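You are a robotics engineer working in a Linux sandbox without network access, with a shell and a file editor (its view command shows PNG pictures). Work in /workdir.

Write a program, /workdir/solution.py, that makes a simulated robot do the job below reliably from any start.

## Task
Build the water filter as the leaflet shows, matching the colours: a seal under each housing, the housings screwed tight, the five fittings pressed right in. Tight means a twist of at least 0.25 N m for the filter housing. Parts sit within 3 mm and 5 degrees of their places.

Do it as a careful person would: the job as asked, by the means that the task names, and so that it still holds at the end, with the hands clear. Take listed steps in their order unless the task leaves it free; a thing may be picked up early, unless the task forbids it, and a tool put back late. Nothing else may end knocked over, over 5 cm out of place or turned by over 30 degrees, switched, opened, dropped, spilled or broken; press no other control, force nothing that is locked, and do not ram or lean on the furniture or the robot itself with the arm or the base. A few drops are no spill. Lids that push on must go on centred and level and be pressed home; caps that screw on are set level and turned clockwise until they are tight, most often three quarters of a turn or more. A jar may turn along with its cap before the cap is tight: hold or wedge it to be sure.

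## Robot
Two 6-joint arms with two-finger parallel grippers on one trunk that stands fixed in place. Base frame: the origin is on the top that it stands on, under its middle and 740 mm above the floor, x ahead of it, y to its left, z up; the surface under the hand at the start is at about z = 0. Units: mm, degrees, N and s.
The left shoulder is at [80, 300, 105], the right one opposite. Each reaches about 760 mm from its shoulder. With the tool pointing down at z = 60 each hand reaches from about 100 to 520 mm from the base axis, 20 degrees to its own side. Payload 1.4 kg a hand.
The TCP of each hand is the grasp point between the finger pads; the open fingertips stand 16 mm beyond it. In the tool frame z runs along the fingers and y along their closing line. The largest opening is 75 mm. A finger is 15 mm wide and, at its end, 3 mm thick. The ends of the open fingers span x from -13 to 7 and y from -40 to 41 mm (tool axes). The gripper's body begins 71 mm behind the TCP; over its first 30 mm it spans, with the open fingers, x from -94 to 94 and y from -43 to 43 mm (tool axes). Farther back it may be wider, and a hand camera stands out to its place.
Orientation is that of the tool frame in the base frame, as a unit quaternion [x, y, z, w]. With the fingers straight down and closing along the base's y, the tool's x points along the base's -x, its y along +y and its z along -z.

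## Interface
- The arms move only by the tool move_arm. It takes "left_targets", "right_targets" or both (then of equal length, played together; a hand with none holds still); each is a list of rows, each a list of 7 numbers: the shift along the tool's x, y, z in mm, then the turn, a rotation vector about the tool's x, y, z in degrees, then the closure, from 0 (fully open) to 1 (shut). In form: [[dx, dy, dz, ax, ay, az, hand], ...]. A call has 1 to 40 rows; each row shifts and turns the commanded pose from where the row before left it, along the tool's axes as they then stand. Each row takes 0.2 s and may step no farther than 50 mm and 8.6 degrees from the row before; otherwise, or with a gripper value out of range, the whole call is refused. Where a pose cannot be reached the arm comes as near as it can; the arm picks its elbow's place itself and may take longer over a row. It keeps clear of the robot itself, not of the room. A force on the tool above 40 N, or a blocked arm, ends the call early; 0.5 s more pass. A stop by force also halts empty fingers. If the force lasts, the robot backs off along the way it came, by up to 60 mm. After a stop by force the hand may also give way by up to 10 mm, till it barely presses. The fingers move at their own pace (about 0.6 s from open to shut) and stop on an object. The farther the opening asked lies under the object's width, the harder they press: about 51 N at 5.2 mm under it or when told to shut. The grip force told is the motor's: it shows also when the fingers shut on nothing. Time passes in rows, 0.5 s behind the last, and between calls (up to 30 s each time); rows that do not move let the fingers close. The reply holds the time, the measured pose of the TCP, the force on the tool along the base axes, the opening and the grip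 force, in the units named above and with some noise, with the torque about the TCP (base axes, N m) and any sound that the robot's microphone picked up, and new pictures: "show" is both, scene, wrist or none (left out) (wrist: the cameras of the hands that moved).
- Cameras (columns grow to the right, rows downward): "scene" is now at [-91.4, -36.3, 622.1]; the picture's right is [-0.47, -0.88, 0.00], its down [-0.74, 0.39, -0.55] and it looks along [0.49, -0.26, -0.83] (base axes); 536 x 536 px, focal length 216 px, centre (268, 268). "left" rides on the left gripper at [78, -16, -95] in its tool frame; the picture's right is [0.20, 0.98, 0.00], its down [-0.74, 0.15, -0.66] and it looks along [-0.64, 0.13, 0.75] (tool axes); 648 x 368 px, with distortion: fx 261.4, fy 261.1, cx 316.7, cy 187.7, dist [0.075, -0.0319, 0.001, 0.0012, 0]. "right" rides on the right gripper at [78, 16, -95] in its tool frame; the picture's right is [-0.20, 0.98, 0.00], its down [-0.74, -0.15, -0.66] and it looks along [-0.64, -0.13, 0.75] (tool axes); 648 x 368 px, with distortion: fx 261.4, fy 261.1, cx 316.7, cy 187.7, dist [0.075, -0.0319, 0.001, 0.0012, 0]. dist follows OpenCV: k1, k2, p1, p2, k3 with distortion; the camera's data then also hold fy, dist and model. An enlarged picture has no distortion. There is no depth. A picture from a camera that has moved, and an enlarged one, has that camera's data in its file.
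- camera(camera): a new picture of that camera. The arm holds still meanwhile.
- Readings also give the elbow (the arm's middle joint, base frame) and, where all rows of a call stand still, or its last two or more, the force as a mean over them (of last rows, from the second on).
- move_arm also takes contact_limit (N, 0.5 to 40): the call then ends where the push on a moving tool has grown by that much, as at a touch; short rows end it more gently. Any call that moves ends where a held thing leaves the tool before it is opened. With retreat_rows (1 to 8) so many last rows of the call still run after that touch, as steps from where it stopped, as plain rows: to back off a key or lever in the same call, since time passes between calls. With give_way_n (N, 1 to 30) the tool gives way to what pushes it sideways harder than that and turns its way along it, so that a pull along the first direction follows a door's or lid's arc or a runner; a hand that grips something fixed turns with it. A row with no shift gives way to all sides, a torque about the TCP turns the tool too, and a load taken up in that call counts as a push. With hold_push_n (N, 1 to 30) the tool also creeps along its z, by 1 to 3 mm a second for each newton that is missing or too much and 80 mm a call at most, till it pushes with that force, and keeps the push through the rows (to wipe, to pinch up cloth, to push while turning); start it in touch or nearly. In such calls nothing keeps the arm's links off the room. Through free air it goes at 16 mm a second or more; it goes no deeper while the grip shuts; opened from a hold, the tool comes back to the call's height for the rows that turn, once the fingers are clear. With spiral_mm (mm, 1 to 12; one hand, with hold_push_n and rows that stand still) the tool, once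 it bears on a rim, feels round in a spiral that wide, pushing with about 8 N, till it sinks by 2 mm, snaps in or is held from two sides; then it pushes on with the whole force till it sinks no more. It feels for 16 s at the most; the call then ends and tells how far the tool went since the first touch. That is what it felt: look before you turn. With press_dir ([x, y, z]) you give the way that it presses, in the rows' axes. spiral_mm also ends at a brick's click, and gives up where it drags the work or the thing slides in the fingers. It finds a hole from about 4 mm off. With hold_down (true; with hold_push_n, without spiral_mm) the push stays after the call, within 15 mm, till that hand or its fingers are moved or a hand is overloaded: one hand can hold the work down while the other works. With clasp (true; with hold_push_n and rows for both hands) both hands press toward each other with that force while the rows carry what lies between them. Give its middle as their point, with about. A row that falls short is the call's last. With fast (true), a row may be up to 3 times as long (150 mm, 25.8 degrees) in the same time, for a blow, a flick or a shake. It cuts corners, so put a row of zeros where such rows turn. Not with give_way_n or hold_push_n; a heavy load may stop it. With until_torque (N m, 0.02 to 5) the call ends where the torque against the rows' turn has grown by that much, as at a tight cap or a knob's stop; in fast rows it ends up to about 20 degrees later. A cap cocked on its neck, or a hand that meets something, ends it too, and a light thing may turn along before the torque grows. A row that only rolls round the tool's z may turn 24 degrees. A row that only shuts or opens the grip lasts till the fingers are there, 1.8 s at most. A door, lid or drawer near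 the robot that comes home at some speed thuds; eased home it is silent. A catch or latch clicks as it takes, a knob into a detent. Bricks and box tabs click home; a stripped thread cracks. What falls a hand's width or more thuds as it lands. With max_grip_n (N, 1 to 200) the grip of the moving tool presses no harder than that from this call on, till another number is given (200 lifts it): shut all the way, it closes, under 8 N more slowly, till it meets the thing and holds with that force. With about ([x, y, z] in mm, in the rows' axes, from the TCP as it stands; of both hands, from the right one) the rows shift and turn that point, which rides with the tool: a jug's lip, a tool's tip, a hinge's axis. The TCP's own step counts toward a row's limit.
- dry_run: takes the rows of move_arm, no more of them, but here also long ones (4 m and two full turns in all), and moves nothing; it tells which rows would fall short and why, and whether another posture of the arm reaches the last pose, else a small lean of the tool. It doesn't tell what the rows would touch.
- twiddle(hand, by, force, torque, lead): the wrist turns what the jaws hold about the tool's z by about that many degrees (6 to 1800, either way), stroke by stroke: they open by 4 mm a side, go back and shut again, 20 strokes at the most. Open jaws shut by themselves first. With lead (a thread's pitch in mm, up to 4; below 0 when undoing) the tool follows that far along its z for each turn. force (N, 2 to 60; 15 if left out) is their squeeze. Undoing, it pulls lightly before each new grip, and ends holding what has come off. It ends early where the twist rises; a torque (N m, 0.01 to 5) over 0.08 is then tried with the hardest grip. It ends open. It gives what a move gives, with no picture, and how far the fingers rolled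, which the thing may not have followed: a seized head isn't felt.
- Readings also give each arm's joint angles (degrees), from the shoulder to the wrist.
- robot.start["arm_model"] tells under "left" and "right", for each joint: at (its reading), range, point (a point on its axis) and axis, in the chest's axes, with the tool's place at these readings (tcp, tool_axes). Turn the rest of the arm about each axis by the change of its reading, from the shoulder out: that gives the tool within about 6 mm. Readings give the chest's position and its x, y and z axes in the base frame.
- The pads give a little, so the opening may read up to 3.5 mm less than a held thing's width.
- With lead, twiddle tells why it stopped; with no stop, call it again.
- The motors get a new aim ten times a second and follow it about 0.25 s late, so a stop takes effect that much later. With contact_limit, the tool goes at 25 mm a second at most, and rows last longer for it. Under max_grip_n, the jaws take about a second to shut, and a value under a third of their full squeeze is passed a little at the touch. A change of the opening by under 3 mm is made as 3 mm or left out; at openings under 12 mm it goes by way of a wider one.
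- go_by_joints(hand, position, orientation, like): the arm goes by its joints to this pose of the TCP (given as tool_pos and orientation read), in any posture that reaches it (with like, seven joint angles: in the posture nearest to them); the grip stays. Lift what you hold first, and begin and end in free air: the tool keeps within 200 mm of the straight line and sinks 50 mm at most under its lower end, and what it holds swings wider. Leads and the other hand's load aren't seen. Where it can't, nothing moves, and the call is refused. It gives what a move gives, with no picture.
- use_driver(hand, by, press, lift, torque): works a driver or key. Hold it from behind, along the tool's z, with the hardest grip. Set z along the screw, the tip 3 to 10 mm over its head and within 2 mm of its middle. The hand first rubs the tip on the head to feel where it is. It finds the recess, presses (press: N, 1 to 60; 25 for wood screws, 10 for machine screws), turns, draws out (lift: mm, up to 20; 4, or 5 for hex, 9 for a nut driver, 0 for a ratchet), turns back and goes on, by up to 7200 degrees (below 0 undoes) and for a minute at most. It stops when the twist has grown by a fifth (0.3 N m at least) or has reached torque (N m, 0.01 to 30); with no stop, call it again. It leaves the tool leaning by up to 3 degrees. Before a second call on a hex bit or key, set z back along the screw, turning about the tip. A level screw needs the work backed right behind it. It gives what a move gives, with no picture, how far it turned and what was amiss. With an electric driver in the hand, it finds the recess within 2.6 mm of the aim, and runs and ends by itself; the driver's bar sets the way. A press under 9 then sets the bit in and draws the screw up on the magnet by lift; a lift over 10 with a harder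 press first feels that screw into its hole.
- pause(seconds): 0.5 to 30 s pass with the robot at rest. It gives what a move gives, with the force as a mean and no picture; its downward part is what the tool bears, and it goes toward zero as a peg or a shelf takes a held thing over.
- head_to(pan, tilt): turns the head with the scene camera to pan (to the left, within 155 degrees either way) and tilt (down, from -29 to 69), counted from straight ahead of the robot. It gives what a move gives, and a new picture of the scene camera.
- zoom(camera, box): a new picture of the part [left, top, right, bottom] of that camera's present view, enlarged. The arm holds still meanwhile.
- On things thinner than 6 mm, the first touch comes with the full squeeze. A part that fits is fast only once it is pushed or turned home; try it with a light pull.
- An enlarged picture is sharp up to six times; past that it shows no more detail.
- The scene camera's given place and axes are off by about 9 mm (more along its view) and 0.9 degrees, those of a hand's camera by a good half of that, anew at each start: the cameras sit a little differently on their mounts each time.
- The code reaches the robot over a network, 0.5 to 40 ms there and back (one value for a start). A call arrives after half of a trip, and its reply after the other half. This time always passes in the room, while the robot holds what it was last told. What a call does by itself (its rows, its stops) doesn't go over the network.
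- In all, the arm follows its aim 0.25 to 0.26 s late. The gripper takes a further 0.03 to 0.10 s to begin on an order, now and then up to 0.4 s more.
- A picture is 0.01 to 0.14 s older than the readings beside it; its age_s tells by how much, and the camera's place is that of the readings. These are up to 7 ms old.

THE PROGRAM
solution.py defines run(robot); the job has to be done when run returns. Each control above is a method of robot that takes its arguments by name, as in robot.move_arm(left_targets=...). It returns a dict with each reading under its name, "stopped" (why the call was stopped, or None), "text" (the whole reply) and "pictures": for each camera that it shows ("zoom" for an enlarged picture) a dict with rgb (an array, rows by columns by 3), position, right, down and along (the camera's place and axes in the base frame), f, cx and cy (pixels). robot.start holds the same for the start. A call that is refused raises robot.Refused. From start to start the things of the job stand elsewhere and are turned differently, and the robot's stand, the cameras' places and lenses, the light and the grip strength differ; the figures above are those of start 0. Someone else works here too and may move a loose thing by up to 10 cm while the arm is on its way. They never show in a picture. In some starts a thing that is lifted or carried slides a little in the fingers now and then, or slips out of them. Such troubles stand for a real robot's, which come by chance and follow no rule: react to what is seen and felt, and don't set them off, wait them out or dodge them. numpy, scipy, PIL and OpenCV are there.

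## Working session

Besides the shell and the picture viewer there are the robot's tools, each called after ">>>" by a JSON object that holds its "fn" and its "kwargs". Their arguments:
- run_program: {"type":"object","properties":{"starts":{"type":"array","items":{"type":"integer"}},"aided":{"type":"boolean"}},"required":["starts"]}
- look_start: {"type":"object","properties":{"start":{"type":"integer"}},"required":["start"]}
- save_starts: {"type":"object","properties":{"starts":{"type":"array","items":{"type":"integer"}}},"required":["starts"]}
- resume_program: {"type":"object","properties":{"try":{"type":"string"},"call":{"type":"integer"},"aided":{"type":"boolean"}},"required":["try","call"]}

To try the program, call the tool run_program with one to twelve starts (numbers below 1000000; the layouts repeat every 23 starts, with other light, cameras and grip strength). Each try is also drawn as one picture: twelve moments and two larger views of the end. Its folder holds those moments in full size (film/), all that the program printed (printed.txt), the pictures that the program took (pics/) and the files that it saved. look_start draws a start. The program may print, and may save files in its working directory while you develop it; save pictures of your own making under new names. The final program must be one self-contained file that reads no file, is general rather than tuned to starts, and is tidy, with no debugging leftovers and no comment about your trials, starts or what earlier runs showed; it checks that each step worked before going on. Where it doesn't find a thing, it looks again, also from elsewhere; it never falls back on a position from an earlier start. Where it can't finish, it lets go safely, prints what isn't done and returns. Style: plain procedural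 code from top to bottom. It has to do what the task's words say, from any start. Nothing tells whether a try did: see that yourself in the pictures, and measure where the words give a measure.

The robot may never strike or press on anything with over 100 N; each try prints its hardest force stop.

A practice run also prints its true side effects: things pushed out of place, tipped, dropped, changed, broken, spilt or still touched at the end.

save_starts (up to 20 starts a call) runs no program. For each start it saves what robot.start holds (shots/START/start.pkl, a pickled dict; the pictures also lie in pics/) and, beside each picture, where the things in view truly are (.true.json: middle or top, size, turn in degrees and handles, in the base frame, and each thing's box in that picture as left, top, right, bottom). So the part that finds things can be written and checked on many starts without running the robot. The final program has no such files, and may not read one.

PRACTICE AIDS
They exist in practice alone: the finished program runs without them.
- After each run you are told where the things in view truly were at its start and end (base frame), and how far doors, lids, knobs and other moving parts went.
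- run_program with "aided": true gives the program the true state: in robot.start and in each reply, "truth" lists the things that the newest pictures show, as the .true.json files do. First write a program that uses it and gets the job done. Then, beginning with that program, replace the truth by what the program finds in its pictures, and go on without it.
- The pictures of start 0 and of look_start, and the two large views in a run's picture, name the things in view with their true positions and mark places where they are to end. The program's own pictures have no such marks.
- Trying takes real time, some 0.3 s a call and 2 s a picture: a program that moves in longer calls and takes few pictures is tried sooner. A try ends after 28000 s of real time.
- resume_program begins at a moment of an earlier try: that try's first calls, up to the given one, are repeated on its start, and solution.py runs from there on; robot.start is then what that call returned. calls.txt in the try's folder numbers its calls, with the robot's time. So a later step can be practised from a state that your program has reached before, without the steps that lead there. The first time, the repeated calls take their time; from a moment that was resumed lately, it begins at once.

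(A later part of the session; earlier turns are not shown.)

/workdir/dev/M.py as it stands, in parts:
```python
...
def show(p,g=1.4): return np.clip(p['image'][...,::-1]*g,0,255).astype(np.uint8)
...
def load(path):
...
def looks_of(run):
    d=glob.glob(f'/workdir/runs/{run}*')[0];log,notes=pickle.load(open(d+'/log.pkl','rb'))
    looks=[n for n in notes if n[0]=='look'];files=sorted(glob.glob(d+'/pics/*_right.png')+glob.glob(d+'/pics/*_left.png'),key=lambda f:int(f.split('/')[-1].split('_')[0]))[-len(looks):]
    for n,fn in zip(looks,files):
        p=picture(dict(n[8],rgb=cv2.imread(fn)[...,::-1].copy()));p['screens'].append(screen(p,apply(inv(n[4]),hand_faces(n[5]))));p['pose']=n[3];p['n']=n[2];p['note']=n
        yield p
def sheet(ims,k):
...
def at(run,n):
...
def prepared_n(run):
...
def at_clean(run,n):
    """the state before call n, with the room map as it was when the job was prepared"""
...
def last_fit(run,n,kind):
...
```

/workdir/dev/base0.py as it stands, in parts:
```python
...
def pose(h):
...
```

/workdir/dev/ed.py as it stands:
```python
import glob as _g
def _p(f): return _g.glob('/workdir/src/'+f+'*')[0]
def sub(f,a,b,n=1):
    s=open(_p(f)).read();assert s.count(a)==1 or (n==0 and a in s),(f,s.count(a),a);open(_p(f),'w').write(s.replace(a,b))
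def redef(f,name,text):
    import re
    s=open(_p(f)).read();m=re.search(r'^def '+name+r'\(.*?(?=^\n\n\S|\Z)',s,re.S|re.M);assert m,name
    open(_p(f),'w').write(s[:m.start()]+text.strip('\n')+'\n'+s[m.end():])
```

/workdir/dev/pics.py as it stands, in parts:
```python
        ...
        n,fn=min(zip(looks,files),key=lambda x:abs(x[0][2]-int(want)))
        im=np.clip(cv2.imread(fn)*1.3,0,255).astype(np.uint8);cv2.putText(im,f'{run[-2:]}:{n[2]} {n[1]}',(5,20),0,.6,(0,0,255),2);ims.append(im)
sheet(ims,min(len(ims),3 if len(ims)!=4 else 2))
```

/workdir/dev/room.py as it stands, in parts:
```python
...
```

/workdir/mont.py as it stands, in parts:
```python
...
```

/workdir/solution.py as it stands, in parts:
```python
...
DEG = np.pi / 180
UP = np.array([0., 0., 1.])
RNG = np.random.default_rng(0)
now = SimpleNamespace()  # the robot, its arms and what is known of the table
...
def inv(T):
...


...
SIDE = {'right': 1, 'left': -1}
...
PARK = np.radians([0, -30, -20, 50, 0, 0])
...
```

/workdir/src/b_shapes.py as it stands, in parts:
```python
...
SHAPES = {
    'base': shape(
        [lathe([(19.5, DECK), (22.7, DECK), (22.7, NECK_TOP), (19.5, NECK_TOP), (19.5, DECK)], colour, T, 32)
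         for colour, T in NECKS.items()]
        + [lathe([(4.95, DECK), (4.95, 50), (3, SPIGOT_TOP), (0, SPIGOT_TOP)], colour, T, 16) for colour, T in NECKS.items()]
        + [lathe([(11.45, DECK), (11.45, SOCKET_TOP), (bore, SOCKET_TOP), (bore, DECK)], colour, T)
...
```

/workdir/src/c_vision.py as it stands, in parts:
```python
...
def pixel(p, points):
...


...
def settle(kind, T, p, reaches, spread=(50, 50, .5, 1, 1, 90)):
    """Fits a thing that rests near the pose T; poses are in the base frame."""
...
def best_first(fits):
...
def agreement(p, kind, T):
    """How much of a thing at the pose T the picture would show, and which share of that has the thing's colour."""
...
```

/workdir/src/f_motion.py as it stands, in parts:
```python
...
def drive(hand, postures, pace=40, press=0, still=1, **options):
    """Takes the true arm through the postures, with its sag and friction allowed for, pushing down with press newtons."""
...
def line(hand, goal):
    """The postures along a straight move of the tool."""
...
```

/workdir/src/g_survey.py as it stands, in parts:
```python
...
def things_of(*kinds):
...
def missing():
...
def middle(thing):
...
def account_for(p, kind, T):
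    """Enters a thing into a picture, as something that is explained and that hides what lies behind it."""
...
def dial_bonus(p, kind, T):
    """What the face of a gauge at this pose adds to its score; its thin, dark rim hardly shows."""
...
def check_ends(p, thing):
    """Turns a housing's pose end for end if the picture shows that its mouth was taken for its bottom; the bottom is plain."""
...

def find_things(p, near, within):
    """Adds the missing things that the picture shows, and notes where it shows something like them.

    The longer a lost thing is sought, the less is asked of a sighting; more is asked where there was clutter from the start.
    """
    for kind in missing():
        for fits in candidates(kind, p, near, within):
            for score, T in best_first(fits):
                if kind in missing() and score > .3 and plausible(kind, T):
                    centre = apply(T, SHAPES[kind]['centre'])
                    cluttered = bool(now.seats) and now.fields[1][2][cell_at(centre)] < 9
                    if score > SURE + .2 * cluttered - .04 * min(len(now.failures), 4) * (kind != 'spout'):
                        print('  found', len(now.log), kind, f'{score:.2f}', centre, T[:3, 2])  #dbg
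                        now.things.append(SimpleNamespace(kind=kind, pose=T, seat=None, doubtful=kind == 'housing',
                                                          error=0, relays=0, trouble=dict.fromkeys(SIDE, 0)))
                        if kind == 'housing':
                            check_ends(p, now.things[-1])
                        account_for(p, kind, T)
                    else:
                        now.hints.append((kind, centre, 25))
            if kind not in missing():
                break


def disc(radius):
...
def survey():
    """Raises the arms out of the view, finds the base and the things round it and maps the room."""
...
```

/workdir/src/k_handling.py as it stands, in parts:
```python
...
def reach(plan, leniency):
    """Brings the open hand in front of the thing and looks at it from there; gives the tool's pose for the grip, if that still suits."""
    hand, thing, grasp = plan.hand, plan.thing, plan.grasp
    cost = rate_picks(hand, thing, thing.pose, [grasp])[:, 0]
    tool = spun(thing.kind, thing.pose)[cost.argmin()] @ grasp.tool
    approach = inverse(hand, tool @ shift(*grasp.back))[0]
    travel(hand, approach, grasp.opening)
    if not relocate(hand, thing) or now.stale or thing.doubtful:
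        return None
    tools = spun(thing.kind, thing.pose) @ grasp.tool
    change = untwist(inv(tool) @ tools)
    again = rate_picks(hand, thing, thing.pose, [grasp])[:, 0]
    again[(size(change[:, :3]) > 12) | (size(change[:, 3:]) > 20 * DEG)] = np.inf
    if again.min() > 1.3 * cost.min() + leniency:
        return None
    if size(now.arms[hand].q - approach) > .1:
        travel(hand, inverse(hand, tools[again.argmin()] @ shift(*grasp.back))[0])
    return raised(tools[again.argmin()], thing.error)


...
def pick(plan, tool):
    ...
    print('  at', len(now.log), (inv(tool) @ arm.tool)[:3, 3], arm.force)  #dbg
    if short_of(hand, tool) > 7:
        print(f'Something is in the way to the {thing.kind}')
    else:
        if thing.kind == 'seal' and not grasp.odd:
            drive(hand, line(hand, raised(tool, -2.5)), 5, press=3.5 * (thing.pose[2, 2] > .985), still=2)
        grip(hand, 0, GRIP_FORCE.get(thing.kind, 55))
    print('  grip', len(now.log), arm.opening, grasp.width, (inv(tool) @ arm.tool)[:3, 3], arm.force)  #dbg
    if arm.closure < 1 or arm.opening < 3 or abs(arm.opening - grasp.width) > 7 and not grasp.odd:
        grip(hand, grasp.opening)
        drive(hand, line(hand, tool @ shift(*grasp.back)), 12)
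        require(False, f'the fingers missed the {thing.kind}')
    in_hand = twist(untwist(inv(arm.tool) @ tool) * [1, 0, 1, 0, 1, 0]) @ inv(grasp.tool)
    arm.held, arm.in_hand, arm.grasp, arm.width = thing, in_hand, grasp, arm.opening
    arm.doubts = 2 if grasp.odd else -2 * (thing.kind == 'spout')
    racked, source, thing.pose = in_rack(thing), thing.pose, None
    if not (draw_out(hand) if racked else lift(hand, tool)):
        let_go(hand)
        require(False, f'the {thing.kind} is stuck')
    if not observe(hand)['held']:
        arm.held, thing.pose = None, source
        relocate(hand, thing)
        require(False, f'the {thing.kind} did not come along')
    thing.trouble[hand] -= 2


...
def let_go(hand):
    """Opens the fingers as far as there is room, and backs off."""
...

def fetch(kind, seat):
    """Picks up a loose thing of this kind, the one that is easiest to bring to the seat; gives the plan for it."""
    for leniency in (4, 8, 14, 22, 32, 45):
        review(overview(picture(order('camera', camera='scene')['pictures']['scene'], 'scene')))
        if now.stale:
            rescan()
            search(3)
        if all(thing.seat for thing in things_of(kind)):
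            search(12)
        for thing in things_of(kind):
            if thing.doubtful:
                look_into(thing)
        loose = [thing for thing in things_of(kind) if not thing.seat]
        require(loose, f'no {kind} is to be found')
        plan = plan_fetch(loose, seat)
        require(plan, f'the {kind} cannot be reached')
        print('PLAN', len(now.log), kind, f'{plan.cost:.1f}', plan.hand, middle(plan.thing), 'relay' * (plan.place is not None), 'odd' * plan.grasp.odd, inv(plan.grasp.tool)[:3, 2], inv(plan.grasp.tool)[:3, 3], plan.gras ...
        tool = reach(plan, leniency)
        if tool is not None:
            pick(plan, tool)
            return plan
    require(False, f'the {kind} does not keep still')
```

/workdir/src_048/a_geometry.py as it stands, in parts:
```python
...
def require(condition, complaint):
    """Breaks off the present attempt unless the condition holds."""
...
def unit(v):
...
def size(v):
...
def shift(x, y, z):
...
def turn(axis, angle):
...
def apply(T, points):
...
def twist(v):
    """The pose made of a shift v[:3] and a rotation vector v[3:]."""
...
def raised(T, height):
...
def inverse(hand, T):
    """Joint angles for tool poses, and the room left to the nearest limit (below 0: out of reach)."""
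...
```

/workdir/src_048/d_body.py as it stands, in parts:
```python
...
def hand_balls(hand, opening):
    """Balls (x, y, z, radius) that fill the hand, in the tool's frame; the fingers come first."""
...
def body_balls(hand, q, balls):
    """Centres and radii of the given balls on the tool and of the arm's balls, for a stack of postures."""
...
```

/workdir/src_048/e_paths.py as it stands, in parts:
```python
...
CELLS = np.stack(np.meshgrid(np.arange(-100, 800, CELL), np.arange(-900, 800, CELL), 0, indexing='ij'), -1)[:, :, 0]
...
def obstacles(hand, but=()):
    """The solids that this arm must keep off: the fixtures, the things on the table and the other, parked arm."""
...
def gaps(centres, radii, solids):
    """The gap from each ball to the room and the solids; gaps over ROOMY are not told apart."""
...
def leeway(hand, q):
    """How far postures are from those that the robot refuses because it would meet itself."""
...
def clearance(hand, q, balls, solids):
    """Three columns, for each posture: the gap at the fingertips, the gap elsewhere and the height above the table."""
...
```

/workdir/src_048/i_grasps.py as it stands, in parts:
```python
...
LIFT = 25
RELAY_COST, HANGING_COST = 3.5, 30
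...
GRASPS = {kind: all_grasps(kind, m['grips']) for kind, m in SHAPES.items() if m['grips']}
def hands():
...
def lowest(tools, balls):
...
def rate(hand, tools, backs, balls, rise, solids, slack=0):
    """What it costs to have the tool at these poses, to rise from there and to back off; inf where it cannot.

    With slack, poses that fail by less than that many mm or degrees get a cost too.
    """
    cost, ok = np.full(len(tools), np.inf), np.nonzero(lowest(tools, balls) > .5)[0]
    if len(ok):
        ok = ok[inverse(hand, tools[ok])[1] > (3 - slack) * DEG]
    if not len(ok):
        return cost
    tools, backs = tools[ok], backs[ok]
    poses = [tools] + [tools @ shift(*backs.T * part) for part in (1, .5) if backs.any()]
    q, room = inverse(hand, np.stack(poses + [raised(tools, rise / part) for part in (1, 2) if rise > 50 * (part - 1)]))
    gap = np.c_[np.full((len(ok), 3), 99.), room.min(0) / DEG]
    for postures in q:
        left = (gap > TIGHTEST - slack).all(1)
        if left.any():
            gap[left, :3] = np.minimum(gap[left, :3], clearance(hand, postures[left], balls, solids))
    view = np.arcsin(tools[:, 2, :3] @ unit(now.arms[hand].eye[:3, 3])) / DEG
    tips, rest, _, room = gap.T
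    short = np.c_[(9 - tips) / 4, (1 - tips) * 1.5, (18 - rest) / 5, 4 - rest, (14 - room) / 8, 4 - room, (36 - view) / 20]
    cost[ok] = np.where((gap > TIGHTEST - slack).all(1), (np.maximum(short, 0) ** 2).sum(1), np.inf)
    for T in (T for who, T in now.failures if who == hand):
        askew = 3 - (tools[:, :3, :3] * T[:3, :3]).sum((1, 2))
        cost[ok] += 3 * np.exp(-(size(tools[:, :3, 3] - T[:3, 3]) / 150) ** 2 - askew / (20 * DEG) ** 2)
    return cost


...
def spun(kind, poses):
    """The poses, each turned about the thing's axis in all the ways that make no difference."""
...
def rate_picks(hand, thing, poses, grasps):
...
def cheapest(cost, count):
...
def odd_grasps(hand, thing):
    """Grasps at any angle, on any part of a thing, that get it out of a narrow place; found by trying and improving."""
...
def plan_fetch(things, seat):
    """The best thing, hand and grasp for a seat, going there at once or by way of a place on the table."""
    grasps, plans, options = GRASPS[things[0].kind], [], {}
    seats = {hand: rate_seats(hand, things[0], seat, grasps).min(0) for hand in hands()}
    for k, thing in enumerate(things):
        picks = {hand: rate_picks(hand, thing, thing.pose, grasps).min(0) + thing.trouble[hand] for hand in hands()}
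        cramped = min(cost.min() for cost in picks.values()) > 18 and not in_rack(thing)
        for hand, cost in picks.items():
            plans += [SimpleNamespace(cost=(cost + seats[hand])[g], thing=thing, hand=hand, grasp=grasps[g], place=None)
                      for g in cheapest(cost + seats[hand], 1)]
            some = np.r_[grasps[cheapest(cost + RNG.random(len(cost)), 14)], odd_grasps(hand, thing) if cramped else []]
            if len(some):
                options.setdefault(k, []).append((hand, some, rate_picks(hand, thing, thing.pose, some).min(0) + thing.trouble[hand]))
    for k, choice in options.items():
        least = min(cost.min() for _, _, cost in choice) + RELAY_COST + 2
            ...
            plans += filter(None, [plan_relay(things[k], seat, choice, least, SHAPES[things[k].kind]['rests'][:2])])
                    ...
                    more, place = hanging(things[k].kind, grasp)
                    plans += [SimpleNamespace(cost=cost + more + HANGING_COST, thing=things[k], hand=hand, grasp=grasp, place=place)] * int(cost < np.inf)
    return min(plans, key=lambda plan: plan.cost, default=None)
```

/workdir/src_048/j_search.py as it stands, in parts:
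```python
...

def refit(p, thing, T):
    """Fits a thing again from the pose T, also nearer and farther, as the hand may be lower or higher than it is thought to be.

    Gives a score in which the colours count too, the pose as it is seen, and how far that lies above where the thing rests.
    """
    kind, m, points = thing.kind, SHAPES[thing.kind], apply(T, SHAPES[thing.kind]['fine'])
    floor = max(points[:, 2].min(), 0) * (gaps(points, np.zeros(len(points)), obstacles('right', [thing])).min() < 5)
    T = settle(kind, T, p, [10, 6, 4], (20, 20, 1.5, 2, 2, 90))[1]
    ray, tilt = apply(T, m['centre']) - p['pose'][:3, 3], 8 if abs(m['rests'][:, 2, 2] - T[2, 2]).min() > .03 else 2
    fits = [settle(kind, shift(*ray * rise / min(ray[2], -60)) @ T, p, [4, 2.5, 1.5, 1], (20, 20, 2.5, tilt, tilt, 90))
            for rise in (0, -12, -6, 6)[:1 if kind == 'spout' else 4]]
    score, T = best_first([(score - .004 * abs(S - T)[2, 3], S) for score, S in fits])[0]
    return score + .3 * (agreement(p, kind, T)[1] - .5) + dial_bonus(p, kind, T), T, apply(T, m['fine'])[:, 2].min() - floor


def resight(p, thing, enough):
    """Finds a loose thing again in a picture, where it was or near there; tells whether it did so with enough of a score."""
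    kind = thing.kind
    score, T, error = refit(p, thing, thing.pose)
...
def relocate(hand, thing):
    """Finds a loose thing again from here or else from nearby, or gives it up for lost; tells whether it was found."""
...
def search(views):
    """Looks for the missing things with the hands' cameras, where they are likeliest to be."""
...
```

View /tmp/a.png

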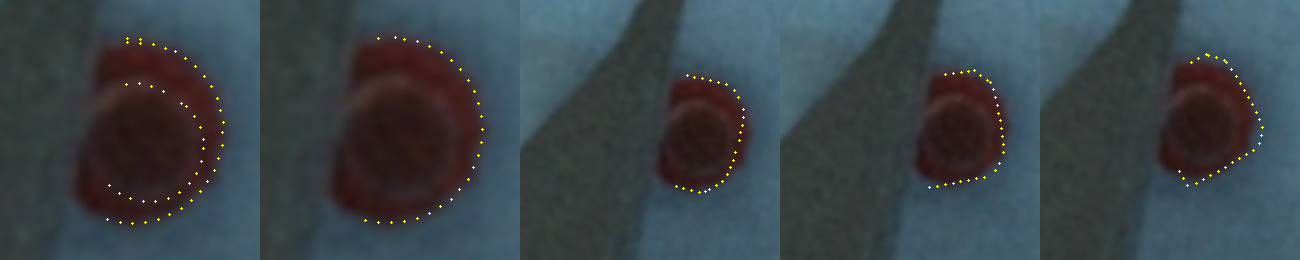

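```bash
cd /workdir; cat > /tmp/e1.py <<'E'
exec(open('/workdir/dev/ed.py').read())
redef('j','refit','''
def refit(p, thing, T):
    """Fits a thing again from the pose T, also nearer and farther, as the hand may be lower or higher than it is thought to be.

    Gives a score in which the colours count too, the pose as it is seen, and how far that lies above where the thing rests.
    """
    kind, m, points = thing.kind, SHAPES[thing.kind], apply(T, SHAPES[thing.kind]['fine'])
    floor = max(points[:, 2].min(), 0) * (gaps(points, np.zeros(len(points)), obstacles('right', [thing])).min() < 5)
    T = settle(kind, T, p, [10, 6, 4], (20, 20, 1.5, 2, 2, 90))[1]
    ray, tilt = apply(T, m['centre']) - p['pose'][:3, 3], 8 if abs(m['rests'][:, 2, 2] - T[2, 2]).min() > .03 else 2
    fits = [settle(kind, shift(*ray * rise / min(ray[2], -60)) @ T, p, [4, 2.5, 1.5, 1], (20, 20, 2.5, tilt, tilt, 90))
            for rise in (0, -12, -6, 6)[:1 if kind == 'spout' else 4]]
    score, T = best_first([(score - .004 * abs(S - T)[2, 3], S) for score, S in fits])[0]
    score += .3 * (agreement(p, kind, T)[1] - .5) + dial_bonus(p, kind, T)
    T = T if floor > 3 else rested(m, T)
    error = apply(T, m['fine'])[:, 2].min() - floor
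    return score - (max(abs(error) - 3, 0) / 20) ** 2, T, error
''')
sub('j','''def refit(p, thing, T):''','''def rested(m, T):
    """The pose T, with its axis as steep as in a way of resting on the table, if it is nearly so."""
    tilts = np.arccos(m['rests'][:, 2, 2]) - np.arccos(np.clip(T[2, 2], -1, 1))
    tilt, centre = tilts[abs(tilts).argmin()], apply(T, m['centre'])
    return shift(*centre) @ twist([0, 0, 0, *unit(np.cross(UP, T[:3, 2])) * tilt * (abs(tilt) < 5 * DEG)]) @ shift(*-centre) @ T


def refit(p, thing, T):''')
sub('i','''    cost, ok = np.full(len(tools), np.inf), np.nonzero(lowest(tools, balls) > .5)[0]
''','''    cost, heights = np.full(len(tools), np.inf), lowest(tools, balls)
    ok = np.nonzero(heights > -1)[0]
''')
sub('i','''4 - room, (36 - view) / 20]
''','''4 - room, (36 - view) / 20,
                  (1 - heights[ok]) * 1.5]
''')
sub('i','cost=cost + more + HANGING_COST,','cost=cost + more + HANGING_COST + 2 * RELAY_COST * things[k].relays,')
sub('k','''    return raised(tools[again.argmin()], thing.error)''','''    tool = tools[again.argmin()]
    return raised(tool, thing.error + max(.5 - lowest(tool, hand_balls(hand, grasp.opening)), 0) * (thing.kind != 'seal'))''')
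# things that dropped onto the base come first
sub('k','''        loose = [thing for thing in things_of(kind) if not thing.seat]
        require(loose, f'no {kind} is to be found')
        plan = plan_fetch(loose, seat)
''','''        loose = [thing for thing in things_of(kind) if not thing.seat]
        require(not seat.thing, f'the {kind} has dropped into its seat')
        require(loose, f'no {kind} is to be found')
        plan = plan_fetch([thing for thing in loose if on_base(thing)] or loose, seat)
''')
sub('k','''def fetch(kind, seat):
    """Picks up a loose thing of this kind, the one that is easiest to bring to the seat; gives the plan for it."""''','''def on_base(thing):
    return (abs(apply(inv(now.base), middle(thing))[:2]) < (135, 68)).all()


def fetch(kind, seat):
    """Picks up a loose thing of this kind, one that has dropped onto the base or else the handiest; gives the plan for it."""''')
sub('k','''            search(3)
        if all(thing.seat for thing in things_of(kind)):''','''            search(5)
        if all(thing.seat for thing in things_of(kind)):''')
sub('g','''                        now.things.append(SimpleNamespace(kind=kind, pose=T, seat=None, doubtful=kind == 'housing',
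                                                          error=0, relays=0, trouble=dict.fromkeys(SIDE, 0)))
                        if kind == 'housing':
                            check_ends(p, now.things[-1])
                        account_for(p, kind, T)
''','''                        add_thing(p, kind, T)
''')
sub('g','''def find_things(p, near, within):''','''def add_thing(p, kind, T):
    """Notes a thing that the picture shows; one that has dropped into a free seat is left there to be checked."""
    thing = SimpleNamespace(kind=kind, pose=T, seat=None, doubtful=kind == 'housing', error=0, relays=0, trouble=dict.fromkeys(SIDE, 0))
    now.things.append(thing)
    if kind == 'housing':
        check_ends(p, thing)
    account_for(p, kind, T)
    for seat in now.seats:
        off = inv(now.base @ seat.pose) @ thing.pose
        if seat.kind == kind and not seat.thing and size(off[:3, 3] * [1, 1, .4]) < 7 and off[2, 2] > .95:
            thing.seat, thing.doubtful, seat.thing, seat.hand = seat, False, thing, hands()[0]


def find_things(p, near, within):''')
# odd grips that close on something else
sub('k','''    if arm.closure < 1 or arm.opening < 3 or abs(arm.opening - grasp.width) > 7 and not grasp.odd:
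''','''    as_planned = abs(arm.opening - grasp.width) < 7
    if arm.closure < 1 or arm.opening < 3 or not (as_planned or grasp.odd):
''')
sub('k','''thing, in_hand, grasp, arm.opening
''','''thing, in_hand, grasp, arm.opening if as_planned else np.inf
''')
sub('k','''        arm.held, thing.pose = None, source
        relocate(hand, thing)
        require(False, f'the {thing.kind} did not come along')
''','''        if arm.opening > 3:
            drive(hand, line(hand, tool), 8)
            let_go(hand)
        arm.held, thing.pose = None, source
        relocate(hand, thing)
        require(False, f'the {thing.kind} did not come along')
    arm.width = arm.opening
''')
E
python /tmp/e1.py; cat > /tmp/s3.py <<'E'
exec(open('/workdir/dev/M.py').read());cv2.setNumThreads(1)
d='/workdir/runs/048_start58';log,notes=pickle.load(open(d+'/log.pkl','rb'))
import os
fs=sorted(glob.glob(d+'/pics/*scene.png')+glob.glob(d+'/pics/*zoom.png'));print([f[-13:] for f in fs[:16]],[ (l[0],l[1].get('box')) for l in log[:14]])
print(open(fs[2][:-3]+'json').read()[:600])
E
python /tmp/s3.py; python dev/room.py 048_start47:700 048_start56:640
```

```text
['000_scene.png', '007_scene.png', '008_scene.png', '/009_zoom.png', '/010_zoom.png', '/011_zoom.png', '/012_zoom.png', '/013_zoom.png', '/014_zoom.png', '/015_zoom.png', '/016_zoom.png', '096_scene.png', '004_scene.png', '020_scene.png', '025_scene.png', '102_scene.png'] [('go_by_joints', None), ('move_arm', None), ('go_by_joints', None), ('move_arm', None), ('head_to', None), ('camera', None), ('zoom', [0, 168, 134, 302]), ('zoom', [0, 302, 134, 436]), ('zoom', [134, 168, 268, 302]), ('zoom', [134, 302, 268, 436]), ('zoom', [268, 168, 402, 302]), ('zoom', [268, 302, 402, 436]), ('zoom', [402, 168, 536, 302]), ('zoom', [402, 302, 536, 436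])]
{"position": [-84.4, -20.3, 622.8], "right": [-0.2601, -0.9656, 0.0], "down": [-0.8001, 0.2155, -0.5598], "along": [0.5406, -0.1456, -0.8286], "f": 269.7, "cx": 268.0, "cy": 268.0, "age_s": 0.036}
```

View /tmp/a.png

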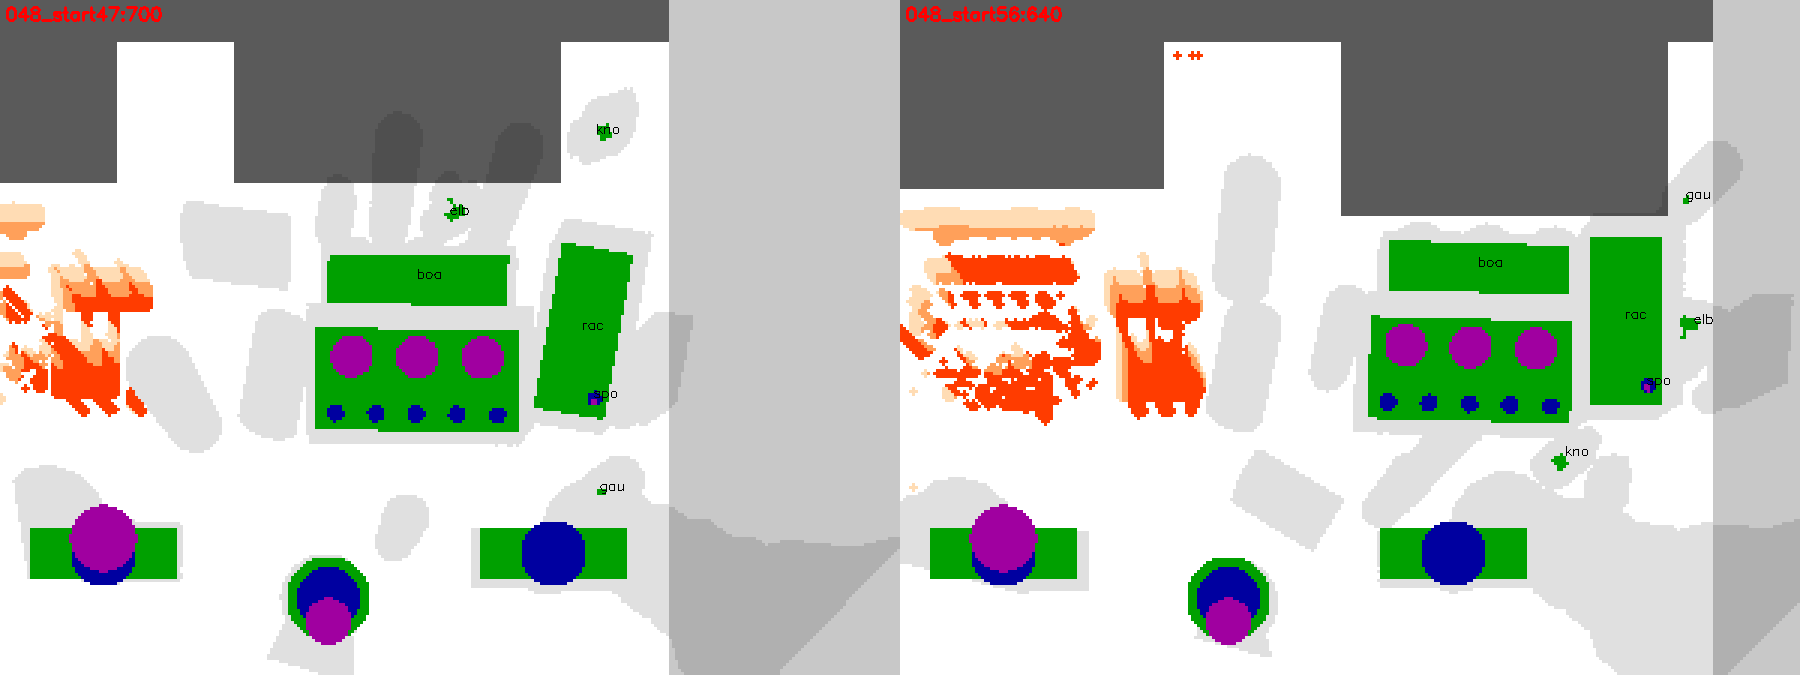

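```bash
cd /workdir; cat > dev/resurvey.py <<'E'
# runs the survey again on a try's recorded scene pictures: resurvey.py RUN ...
exec(open('/workdir/dev/M.py').read());cv2.setNumThreads(1)
picture=_picture
for run in sys.argv[1:]:
    d=glob.glob('/workdir/runs/'+run+'*')[0];at(run,prepared_n(run));old=(now.wall,len(now.things))
    fs=sorted(glob.glob(d+'/pics/0??_scene.png')+glob.glob(d+'/pics/0??_zoom.png'))[2:]
    def order(name,**a):
        if name=='head_to': return
        f=fs.pop(0);r=json.load(open(f[:-3]+'json'));r['rgb']=cv2.imread(f)[...,::-1].copy();return dict(pictures=dict(scene=r,zoom=r))
    resync=lambda h:None;drive=lambda *a:None
    for a in now.arms.values(): a.q=PARK
    vars(now).update(things=[],hints=[],fields=[],seats=[],tints={},wall=-900)
    import io,contextlib
    with contextlib.redirect_stdout(io.StringIO()): survey()
    print(run,old,'->',now.wall,missing(),now.tints,[int((f==0).sum()) for _,_,f in now.fields],flush=True)
E
python dev/resurvey.py 048_start58 048_start47 048_start53 045_start40 | cut -c1-250
cat > dev/why.py <<'E'
exec(open('/workdir/dev/M.py').read());cv2.setNumThreads(1)
def why(hand,th,tool,opening,back):
    balls=hand_balls(hand,opening);solids=obstacles(hand,[th]);P=np.array([tool,tool@shift(*back),raised(tool,LIFT)]);q,room=inverse(hand,P)
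    c,r=body_balls(hand,q,balls);g=gaps(c,r,solids)[:,np.r_[:len(balls),len(balls)+2:len(r)]];k=np.unravel_index(g.argmin(),g.shape)
    print('    z',tool[:3,2],'x',tool[:3,0],'q',(q[0]/DEG).round(),'room',(room/DEG).round(),'leeway',leeway(hand,q).round(),'clear',clearance(hand,q,balls,solids)[:,:2].min(0).round(),'worst',k[0],c[:,np.r_[:len(balls),len(balls)+2:len(r)]][k].round(),'low %.1f'%lowest(tool,balls))
E
cat > /tmp/s4.py <<'E'
exec(open('/workdir/dev/why.py').read())
for run,n in (('048_start47',700),('048_start56',640)):
    at_clean(run,n);th=things_of('gauge')[0];th.pose=last_fit(run,n+12 if '47' in run else n+25,'gauge');th.pose=raised(th.pose,-apply(th.pose,SHAPES['gauge']['fine'])[:,2].min());print(run,middle(th),th.pose[:3,2],now.wall,[(t.kind,middle(t),t.pose[:3,1]) for t in things_of('spout')])
    G=GRASPS['gauge'];c=rate_picks('right',th,th.pose,G)
    for i in np.argsort(c.ravel())[:4]:
        s,g=np.unravel_index(i,c.shape);print('  cost %.1f'%c[s,g],G[g].back,G[g].opening);why('right',th,spun('gauge',th.pose)[s]@G[g].tool,G[g].opening,G[g].back)
    for k in range(2):
      for g in odd_grasps('right',th)[:3]:
        print('  odd own %.1f'%g.cost,'all %.1f'%rate_picks('right',th,th.pose,[g]).min(),'w %.0f'%g.width,g.opening,inv(g.tool)[:3,2],inv(g.tool)[:3,3]);why('right',th,th.pose@g.tool,g.opening,g.back)
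E
python /tmp/s4.py; grep -h 'PLAN.*gauge' runs/0{43,45,48}_start{24,33,47,56,1,10}/trace.txt 2>/dev/null | cut -c1-130 | head -20; ls runs | grep -E 'start(1|24|10|33)$' | tr '\n' ' '
```

```text
048_start58 (np.float64(-900.0), 13) -> -500.0 [] {'scene': [array([-0.39,  0.2 ,  4.73], dtype=float32), array([-0.4 ,  0.2 ,  4.72], dtype=float32)]} [15599, 3265, 2187, 1405]
048_start47 (np.float64(-452.0), 16) -> -444.0 ['gauge'] {'scene': [array([-0.25,  0.08,  4.85], dtype=float32), array([-0.26,  0.09,  4.86], dtype=float32)]} [13570, 1823, 1192, 717]
048_start53 (np.float64(-444.0), 16) -> -436.0 [] {'scene': [array([-0.32,  0.12,  4.75], dtype=float32), array([-0.33,  0.12,  4.74], dtype=float32)]} [11291, 2678, 2088, 1607]
045_start40 (np.float64(-660.0), 15) -> -652.0 ['orange', 'housing', 'gauge'] {'scene': [array([-0.26,  0.1 ,  4.88], dtype=float32), array([-0.28,  0.1 ,  4.88], dtype=float32)]} [16475, 3567, 2255, 1253]
048_start47 [ 144.65 -363.84   18.53] [0.   0.01 1.  ] -452.0 [('spout', array([ 266.45, -354.81,   32.78]), array([ 0.98, -0.18,  0.05]))]
  cost inf [  0   0 -43] 49
    z [ 0.85 -0.17  0.5 ] x [ 0.49 -0.11 -0.87] q [-159.   79.   56.   79.   27.  162.] room [-44. -50. -44.] leeway [-66. -41. -66.] clear [ -24. -105.] worst 0 [  59. -313.   40.] low -111.9
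  cost inf [  0   0 -43] 49
    z [ 0.92 -0.18  0.34] x [ 0.33 -0.08 -0.94] q [-161.   65.   62.   75.   28.  168.] room [-50. -54. -50.] leeway [-59. -51. -60.] clear [-24. -95.] worst 1 [  56. -309.   37.] low -101.8
  cost inf [  0   0 -43] 49
    z [ 0.97 -0.19  0.17] x [ 0.17 -0.04 -0.99] q [-161.   50.   67.   74.   29.  174.] room [-56. -58. -56.] leeway [-50. -54. -49.] clear [-22. -86.] worst 1 [  53. -306.   36.] low -88.4
  cost inf [  0   0 -43] 49
    z [ 0.98 -0.2  -0.  ] x [-0.   -0.01 -1.  ] q [-160.   33.   72.   75.   32.  180.] room [-62. -62. -62.] leeway [-43. -61. -45.] clear [-18. -97.] worst 1 [  55. -307.   35.] low -71.9
048_start56 [ 540.47 -608.92   18.52] [-0.01 -0.01  1.  ] -644.0 [('spout', array([ 283.82, -559.47,   32.53]), array([ 1.  , -0.01,  0.05]))]
  cost inf [  0   0 -43] 49
    z [ 0.86 -0.12  0.5 ] x [ 0.5  -0.06 -0.86] q [ -42.   75.    8. -118.   29.   20.] room [-30. -39. -29.] leeway [182. 175. 180.] clear [-12. -50.] worst 1 [ 312. -556.    8.] low -112.0
  cost inf [  0   0 -43] 49
    z [ 0.93 -0.13  0.35] x [ 0.34 -0.04 -0.94] q [ -43.   65.   17. -106.   33.   14.] room [-18. -28. -16.] leeway [179. 180. 178.] clear [-10. -50.] worst 2 [ 318. -540.    6.] low -102.1
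  cost inf [  0   0 -43] 49
    z [ 0.98 -0.13  0.18] x [ 0.18 -0.02 -0.98] q [-43.  56.  22. -91.  35.   8.] room [ -3. -11.   1.] leeway [177. 176. 175.] clear [-10. -49.] worst 1 [ 276. -528.   18.] low -88.7
  cost inf [  0   0 -43] 49
    z [ 0.99 -0.13  0.01] x [ 0.01  0.01 -1.  ] q [-43.  47.  24. -71.  35.   1.] room [17. 11. 21.] leeway [174. 173. 172.] clear [ -6. -18.] worst 1 [ 278. -528.   71.] low -72.4
  odd own 16.6 all 22.9 w 30 42.0 [-0.3  -0.58 -0.76] [-9.73 14.58 36.77]
    z [ 0.56 -0.33 -0.76] x [-0.76 -0.58 -0.31] q [-30.  36.  -2.  15.  -0. -62.] room [56. 56. 56.] leeway [170. 167. 170.] clear [ 2. 10.] worst 0 [ 522. -589.   20.] low 5.9
  odd own 22.4 all 39.5 w 27 42.0 [-0.25 -0.62 -0.74] [-14.36  17.83  33.21]
    z [ 0.53 -0.41 -0.74] x [-0.79 -0.56 -0.26] q [-29.  37.  -1.  12.  -5. -61.] room [57. 57. 57.] leeway [170. 168. 170.] clear [1. 2.] worst 2 [ 528. -642.   59.] low 4.0
  odd own 17.6 all 23.6 w 29 42.0 [-0.33 -0.58 -0.74] [-7.63 16.11 37.58]
    z [ 0.58 -0.33 -0.74] x [-0.75 -0.57 -0.33] q [-31.  35.  -0.  13.   1. -61.] room [57. 57. 57.] leeway [170. 167. 169.] clear [ 2. 10.] worst 0 [ 523. -588.   22.] low 7.2
  odd own 18.5 all 41.7 w 28 42.0 [-0.3  -0.61 -0.73] [-9.74 17.71 36.22]
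    z [ 0.54 -0.41 -0.73] x [-0.8  -0.51 -0.31] q [-29.  36.  -0.  12.  -6. -57.] room [61. 62. 61.] leeway [170. 167. 169.] clear [-0.  2.] worst 0 [ 524. -583.   27.] low 6.5
  odd own 26.3 all 74.1 w 23 36.0 [-0.16 -0.31 -0.94] [-17.36   9.51  42.73]
    z [ 0.29 -0.2  -0.94] x [-0.87 -0.47 -0.17] q [-30.  57. -48.  61.  -2. -58.] room [27. 22. 19.] leeway [177. 176. 178.] clear [ 3. -2.] worst 0 [ 557. -542.   93.] low 17.8
PLAN 690 gauge 50.1 left [ 142.  -363.8   18.1] relay odd [-0.7 -0.7 -0.3] [15.8 18.5 27.6] [  0   0 -40]
PLAN 699 gauge 71.7 left [ 142.3 -368.6   18.5] relay odd [-0.7 -0.7 -0.3] [16.3 26.1 26. ] [  0   0 -40]
PLAN 702 gauge 78.7 right [ 143.9 -367.2   18.5] relay odd [-0.4 -0.1 -0.9] [27.6  3.  34.2] [  0   0 -40]
PLAN 707 gauge 61.3 right [ 144.6 -363.6   18.5] relay odd [-0.2 -0.  -1. ] [12.7 -0.9 44.9] [  0   0 -40]
PLAN 712 gauge 48.7 left [ 144.6 -363.8   18.5] relay odd [-0.7 -0.6 -0.4] [16.4 17.8 29.7] [  0   0 -40]
PLAN 735 gauge 77.5 right [ 141.3 -434.    16.7] relay odd [0.8 0.5 0.1] [-43.4 -16.9  14.4] [  0   0 -40]
PLAN 739 gauge 76.4 right [ 143.7 -436.6   17. ] relay odd [0.8 0.5 0.1] [-45.2 -17.   15.9] [  0   0 -40]
PLAN 744 gauge 74.3 right [ 142.8 -435.5   17. ] relay odd [0.8 0.6 0.2] [-38.2 -18.1  15.9] [  0   0 -40]
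PLAN 749 gauge 91.1 right [ 142.6 -435.4   16.9] relay odd [ 0.9  0.5 -0.1] [ -7.1 -16.9  12.1] [  0   0 -40]
PLAN 763 gauge 100.8 right [ 143.5 -436.7   16.9] relay odd [0.8 0.6 0.1] [-33.  -16.4  18.7] [  0   0 -40]
PLAN 767 gauge 107.1 right [ 143.2 -436.5   17. ] relay odd [ 0.8  0.5 -0. ] [-15.5 -21.2  13.9] [  0   0 -40]
PLAN 772 gauge 121.9 right [ 143.  -435.5   17. ] relay odd [ 0.9  0.5 -0. ] [-23.  -18.4   9.4] [  0   0 -40]
PLAN 779 gauge 97.6 right [ 143.5 -435.6   17. ] relay odd [0.8 0.6 0.2] [-38.2 -17.2  17.8] [  0   0 -40]
PLAN 784 gauge 91.7 right [ 143.  -436.2   16.9] relay odd [0.8 0.5 0.1] [-43.6 -17.7  16.1] [  0   0 -40]
PLAN 647 gauge 35.5 right [ 531.7 -610.7   18.4] relay odd [-0.3 -0.5 -0.8] [-4.4 13.6 35.7] [  0   0 -40]
PLAN 652 gauge 54.4 right [ 543.5 -609.6   18.5] relay odd [-0.4 -0.5 -0.7] [-7.3 18.5 37.6] [  0   0 -40]
PLAN 664 gauge 45.8 right [ 540.5 -608.9   18.5] relay odd [-0.3 -0.6 -0.8] [-8.6 13.1 36.9] [  0   0 -40]
002_start1 004_start1 005_start1 006_start1 007_start1 009_start1 009_start10 011_start1 012_start1 013_start1 014_start1 015_start1 016_start1 017_start1 018_start1 019_start1 020_start1 021_start1 022_start1 023_start1 024_start1 025_start1 026_start1 027_start1 043_start24 043_start33 046_start24 046_start33 
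```

```bash
cd /workdir; cat > dev/overlay.py <<'E'
# hand pictures with the mapped wall and leaflets drawn in: overlay.py RUN:n,n ...
exec(open('/workdir/dev/M.py').read());cv2.setNumThreads(1)
ims=[]
for a in sys.argv[1:]:
    run,ns=a.split(':');d=glob.glob(f'/workdir/runs/{run}*')[0];log,notes=pickle.load(open(d+'/log.pkl','rb'))
    looks=[n for n in notes if n[0]=='look'];files=sorted(glob.glob(d+'/pics/*_right.png')+glob.glob(d+'/pics/*_left.png'),key=lambda f:int(f.split('/')[-1].split('_')[0]))[-len(looks):]
    for want in map(int,ns.split(',')):
        n,fn=min(zip(looks,files),key=lambda x:abs(x[0][2]-want));at(run,n[2])
        p=picture(dict(n[8],rgb=cv2.imread(fn)[...,::-1].copy()));p['pose']=n[3];im=show(p,1.2).copy()
        def dots(P,c):
            P=apply(inv(p['pose']),P);P=P[P[:,2]>10]
            for u in pixel(p,P): cv2.circle(im,tuple(np.clip(u,-99,999).round().astype(int).tolist()),1,c,-1)
        x=np.arange(0,760,5.)
        for o,c in ((0,(0,0,255)),(-20,(0,255,255))): dots(np.c_[x,0*x+now.wall+o,0*x],c)
        f=now.fields[0][2];edge=(f==0)&(cv2.dilate(np.uint8(f>0),disc(1))>0);dots(CELLS[edge],(255,0,255));dots(CELLS[edge][::3]+[.6*80,0,80],(255,255,0))
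        cv2.putText(im,f'{run[-2:]}:{n[2]}',(5,20),0,.6,(0,0,255),2);ims.append(im)
sheet(ims,2)
E
python dev/overlay.py 048_start56:650,655,662 048_start47:706,711,738
```

```text
(no output)
```

View /tmp/a.png

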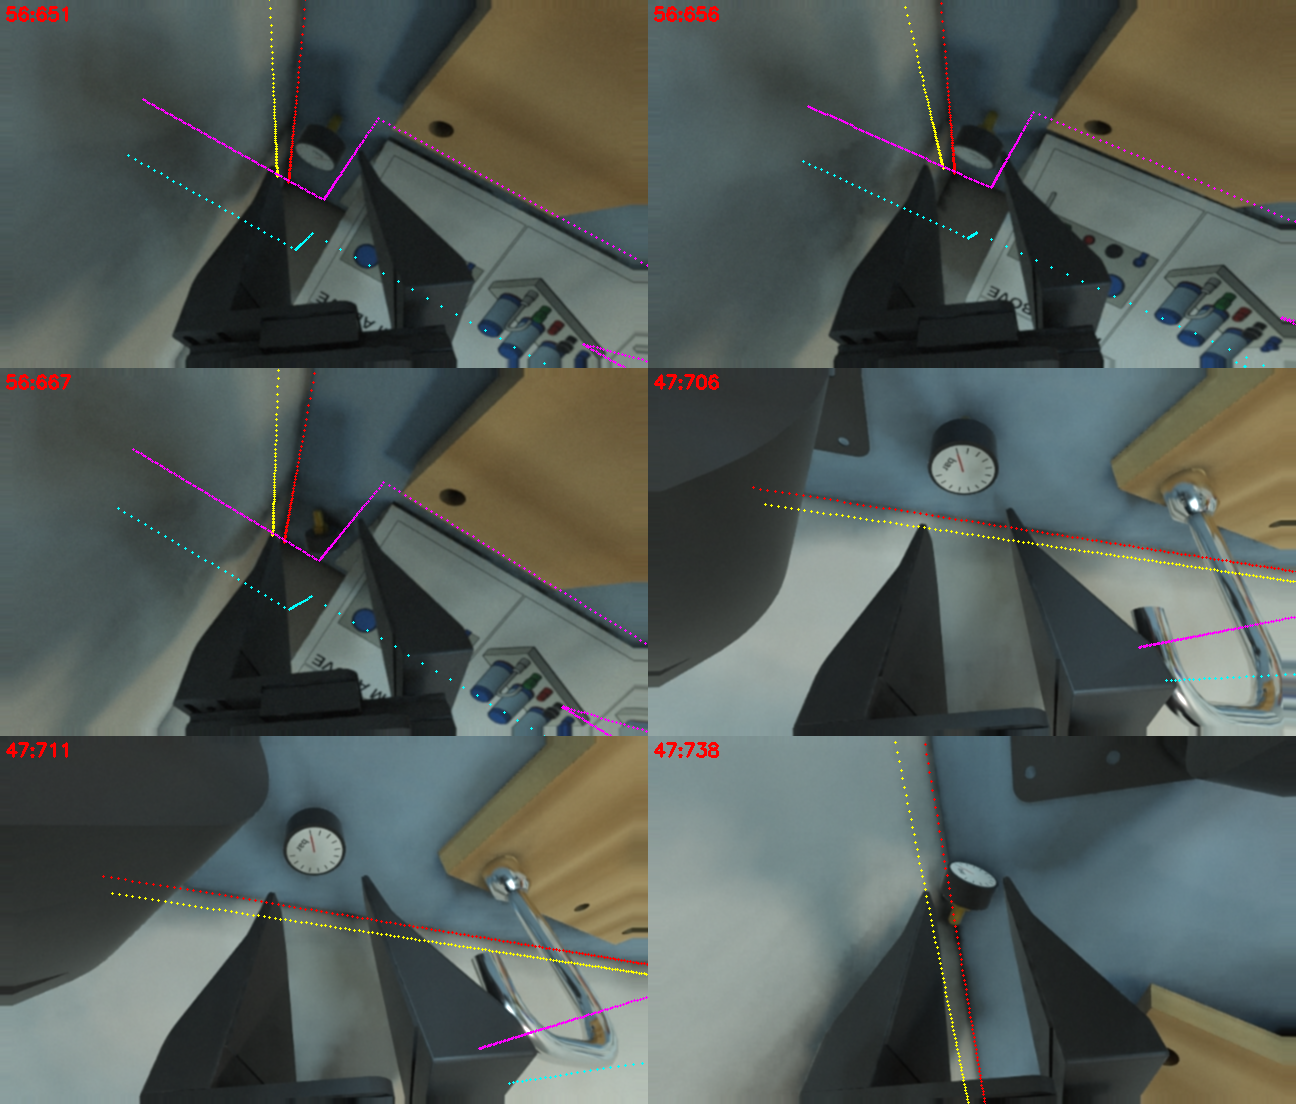

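```bash
cd /workdir; cat > /tmp/s5.py <<'E'
exec(open('/workdir/dev/why.py').read())
for run,n in (('048_start47',700),('048_start56',640)):
    at_clean(run,n);th=things_of('gauge')[0];th.pose=last_fit(run,n+12 if '47' in run else n+25,'gauge');th.pose=raised(th.pose,-apply(th.pose,SHAPES['gauge']['fine'])[:,2].min());print(run,middle(th))
    for hand in ('right','left')[:1+('47' in run)]:
      for opening,rollmax in ((44,0),(44,15),(48,30)):
        solids=obstacles(hand,[th]);balls=hand_balls(hand,opening)
        X=RNG.uniform([-180,-70,2,-rollmax,26,-4],[180,70,12,rollmax,34,4],(20000,6));lo=np.array([-999,-80,2,-rollmax,26,-4]);hi=np.array([999,80,12,rollmax,34,4])
        for it in range(9):
            T=shift(*middle(th)[:2],X[:,4])@turn(2,X[:,0]*DEG)@turn(0,X[:,3]*DEG)@turn(1,(180+X[:,1])*DEG)@shift(X[:,5],0,-X[:,2])
            c=rate(hand,T,np.resize([0,0,-38.],(len(T),3)),balls,LIFT,solids,60 if it<6 else 0)
            b=cheapest(c,30)
            if not len(b): break
            best=(c[b[0]],X[b[0]],T[b[0]]);X=np.clip(np.r_[X[b],X[b].repeat(20,0)+RNG.normal(0,1,(20*len(b),6))*[4,3,1,3,1,1]*.8**it],lo,hi)
        print(hand,opening,'cost %.1f'%best[0],it,best[1].round());why(hand,th,best[2],opening,(0,0,-38))
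E
python /tmp/s5.py
```

```text
048_start47 [ 144.65 -363.84   18.53]
right 44 cost 109.0 6 [32. 31.  2.  0. 26. -4.]
    z [-0.43 -0.27 -0.86] x [-0.73 -0.45  0.51] q [  1.   2.  50.  65. -15. -27.] room [23. 14. 16.] leeway [ 7. 15.  2.] clear [26. -5.] worst 0 [ 248. -342.   31.] low 8.0
right 44 cost 55.1 6 [-61.  -9.  12.  -4.  33.  -4.]
    z [ 0.02 -0.17 -0.98] x [-0.49  0.86 -0.16] q [-36. -35.  56.  62.  -7.  25.] room [15. 14. 15.] leeway [ 3.  8. 12.] clear [16. -2.] worst 0 [ 152. -441.  112.] low 26.6
right 48 cost 68.9 6 [-62. -10.   8.  -3.  32.  -4.]
    z [ 0.03 -0.19 -0.98] x [-0.47  0.86 -0.18] q [-36. -36.  58.  61.  -8.  25.] room [14. 13. 14.] leeway [2. 6. 9.] clear [16. -3.] worst 2 [ 149. -441.  134.] low 21.8
left 44 cost 308.5 6 [-120.  -61.   12.    0.   33.   -4.]
    z [-0.43 -0.76 -0.49] x [ 0.24  0.43 -0.87] q [-75.  65. -49.  23. -38.  26.] room [39. 38. 32.] leeway [-4.  7. -1.] clear [  4. -12.] worst 1 [ 199. -337.  134.] low 0.4
left 44 cost 180.2 6 [ 47.  38.  11. -15.  26.   3.]
    z [-0.27 -0.59 -0.76] x [-0.65 -0.47  0.6 ] q [ -74.   71.  -59.   45.  -25. -123.] room [-5. -4. -5.] leeway [ 2. 12.  2.] clear [16. -4.] worst 2 [ 191. -334.  123.] low 6.7
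left 48 cost 74.4 6 [ 43.  37.   7. -20.  26.  -1.]
    z [-0.26 -0.61 -0.75] x [-0.73 -0.39  0.56] q [ -73.   72.  -59.   44.  -25. -117.] room [1. 3. 1.] leeway [ 6. 15.  6.] clear [19. -3.] worst 2 [ 203. -343.   95.] low 0.2
048_start56 [ 540.47 -608.92   18.52]
right 44 cost 185.4 6 [-43. -53.  12.   0.  34.  -4.]
    z [ 0.58 -0.55 -0.61] x [-0.44  0.42 -0.8 ] q [-30.  35.   2.   2. -10.   8.] room [68. 67. 68.] leeway [170. 167. 169.] clear [-6. -3.] worst 0 [ 555. -584.   63.] low 20.0
right 44 cost 87.2 6 [ -7. -45.  12. -15.  34.   2.]
    z [ 0.68 -0.27 -0.68] x [-0.72 -0.09 -0.69] q [-33.  36.  -3.  10.   9. -29.] room [69. 69. 69.] leeway [170. 167. 170.] clear [-4.  5.] worst 0 [ 546. -578.   48.] low 19.3
right 48 cost 37.5 8 [-88. -41.  12.  30.  34.  -4.]
    z [ 0.39 -0.65 -0.65] x [ 0.31  0.76 -0.57] q [-30.  35.   1.   9. -21.  61.] room [57. 56. 57.] leeway [170. 167. 169.] clear [ 1. -0.] worst 0 [ 457. -631.  105.] low 16.8
```

```bash
cd /workdir; ls dev; grep -l dry_run dev/*.py; sed -n 1,45p $(grep -l dry_run dev/*.py | xargs ls -t | head -1) | cut -c1-200
```

```text
L.py
M.py
W.py
armfit.py
ba.py
base0.py
crops.py
debug.py
depth.py
ed.py
fake.py
fitbase.py
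fitparts.py
fitparts2.py
fits.py
hard.py
k0.py
kin0.py
l.py
land.py
leant.py
lying.py
names.py
odd.py
overlay.py
p1.py
p2.py
p3.py
parts0.py
pick.py
picks.py
pics.py
rackfit.py
racks.py
rackview.py
replay.py
rese.py
reseen.py
resume.py
resurvey.py
room.py
s1.py
s2.py
s3.py
s4.py
s5.py
scan.py
spoutpics.pkl
stiff.py
stops.py
stress.py
sum.py
surv.pkl
t10.py
t11.py
t12.py
t3.py
tints.py
top.py
tr.sh
truth.py
tt.py
vis0.py
why.py
x_fit.py
x_prep.py
x_probe.py
zoomfit.py
dev/x_probe.py
def go(robot):
    wake(robot)
    for hand in SIDE:
        resync(hand); drive(hand,[PARK])
    out=[]
    for hand,count in (('right',520),('left',130)):
        q=RNG.uniform(LOW,HIGH,(400000,6));T=forward(hand,q)
        ok=(T[:,2,3]>8)&(T[:,2,3]<170)&(T[:,0,3]>30)&(T[:,2,2]<-.15)&(T[:,1,3]*SIDE[hand]>-640)
        q=q[ok];qi,room=inverse(hand,T[ok]);q=q[(room>2*DEG)&(size(qi-q)<.01)]
        balls=hand_balls(hand,30);q=q[lowest(forward(hand,q),balls)>0][:20000]
        c,rad=body_balls(hand,q,balls[::2]);n=len(balls[::2])
        D=np.min([np.delete(distance(s,c)-rad,[n,n+1,n+2],1).min(1) for s in BODY],0)
        own=(size(c[:,:n:3,None]-c[:,None,n:n+5])-rad[:n:3,None]-rad[n:n+5]).min((1,2))
        g=np.minimum(D,own-20);q=q[(g>-25)&(g<35)][:count]
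        for a in q:
            arm=now.arms[hand];s=np.r_[np.linspace(0,.65,9),np.linspace(.65,1,33)[1:]]
            start=arm.aim;qs=start+(a-start)*s[:,None]
            qs[:,[0,4,5]]=(start+(a-start)*np.minimum(s[:,None]/.65,1))[:,[0,4,5]]
            P=forward(hand,qs);closure=float(RNG.choice([0,.6,1]));rows=[[*map(float,untwist(inv(a)@b)/[1,1,1,DEG,DEG,DEG]),closure] for a,b in zip(P,P[1:])]
            try: r=robot.dry_run(**{hand+'_targets':rows})['text']
            except robot.Refused as e: r='REFUSED '+str(e)
            out.append((hand,qs,r,closure))
    pickle.dump(out,open('probe.pkl','wb'))
def run(robot):
    quietly(lambda: go(robot))
```

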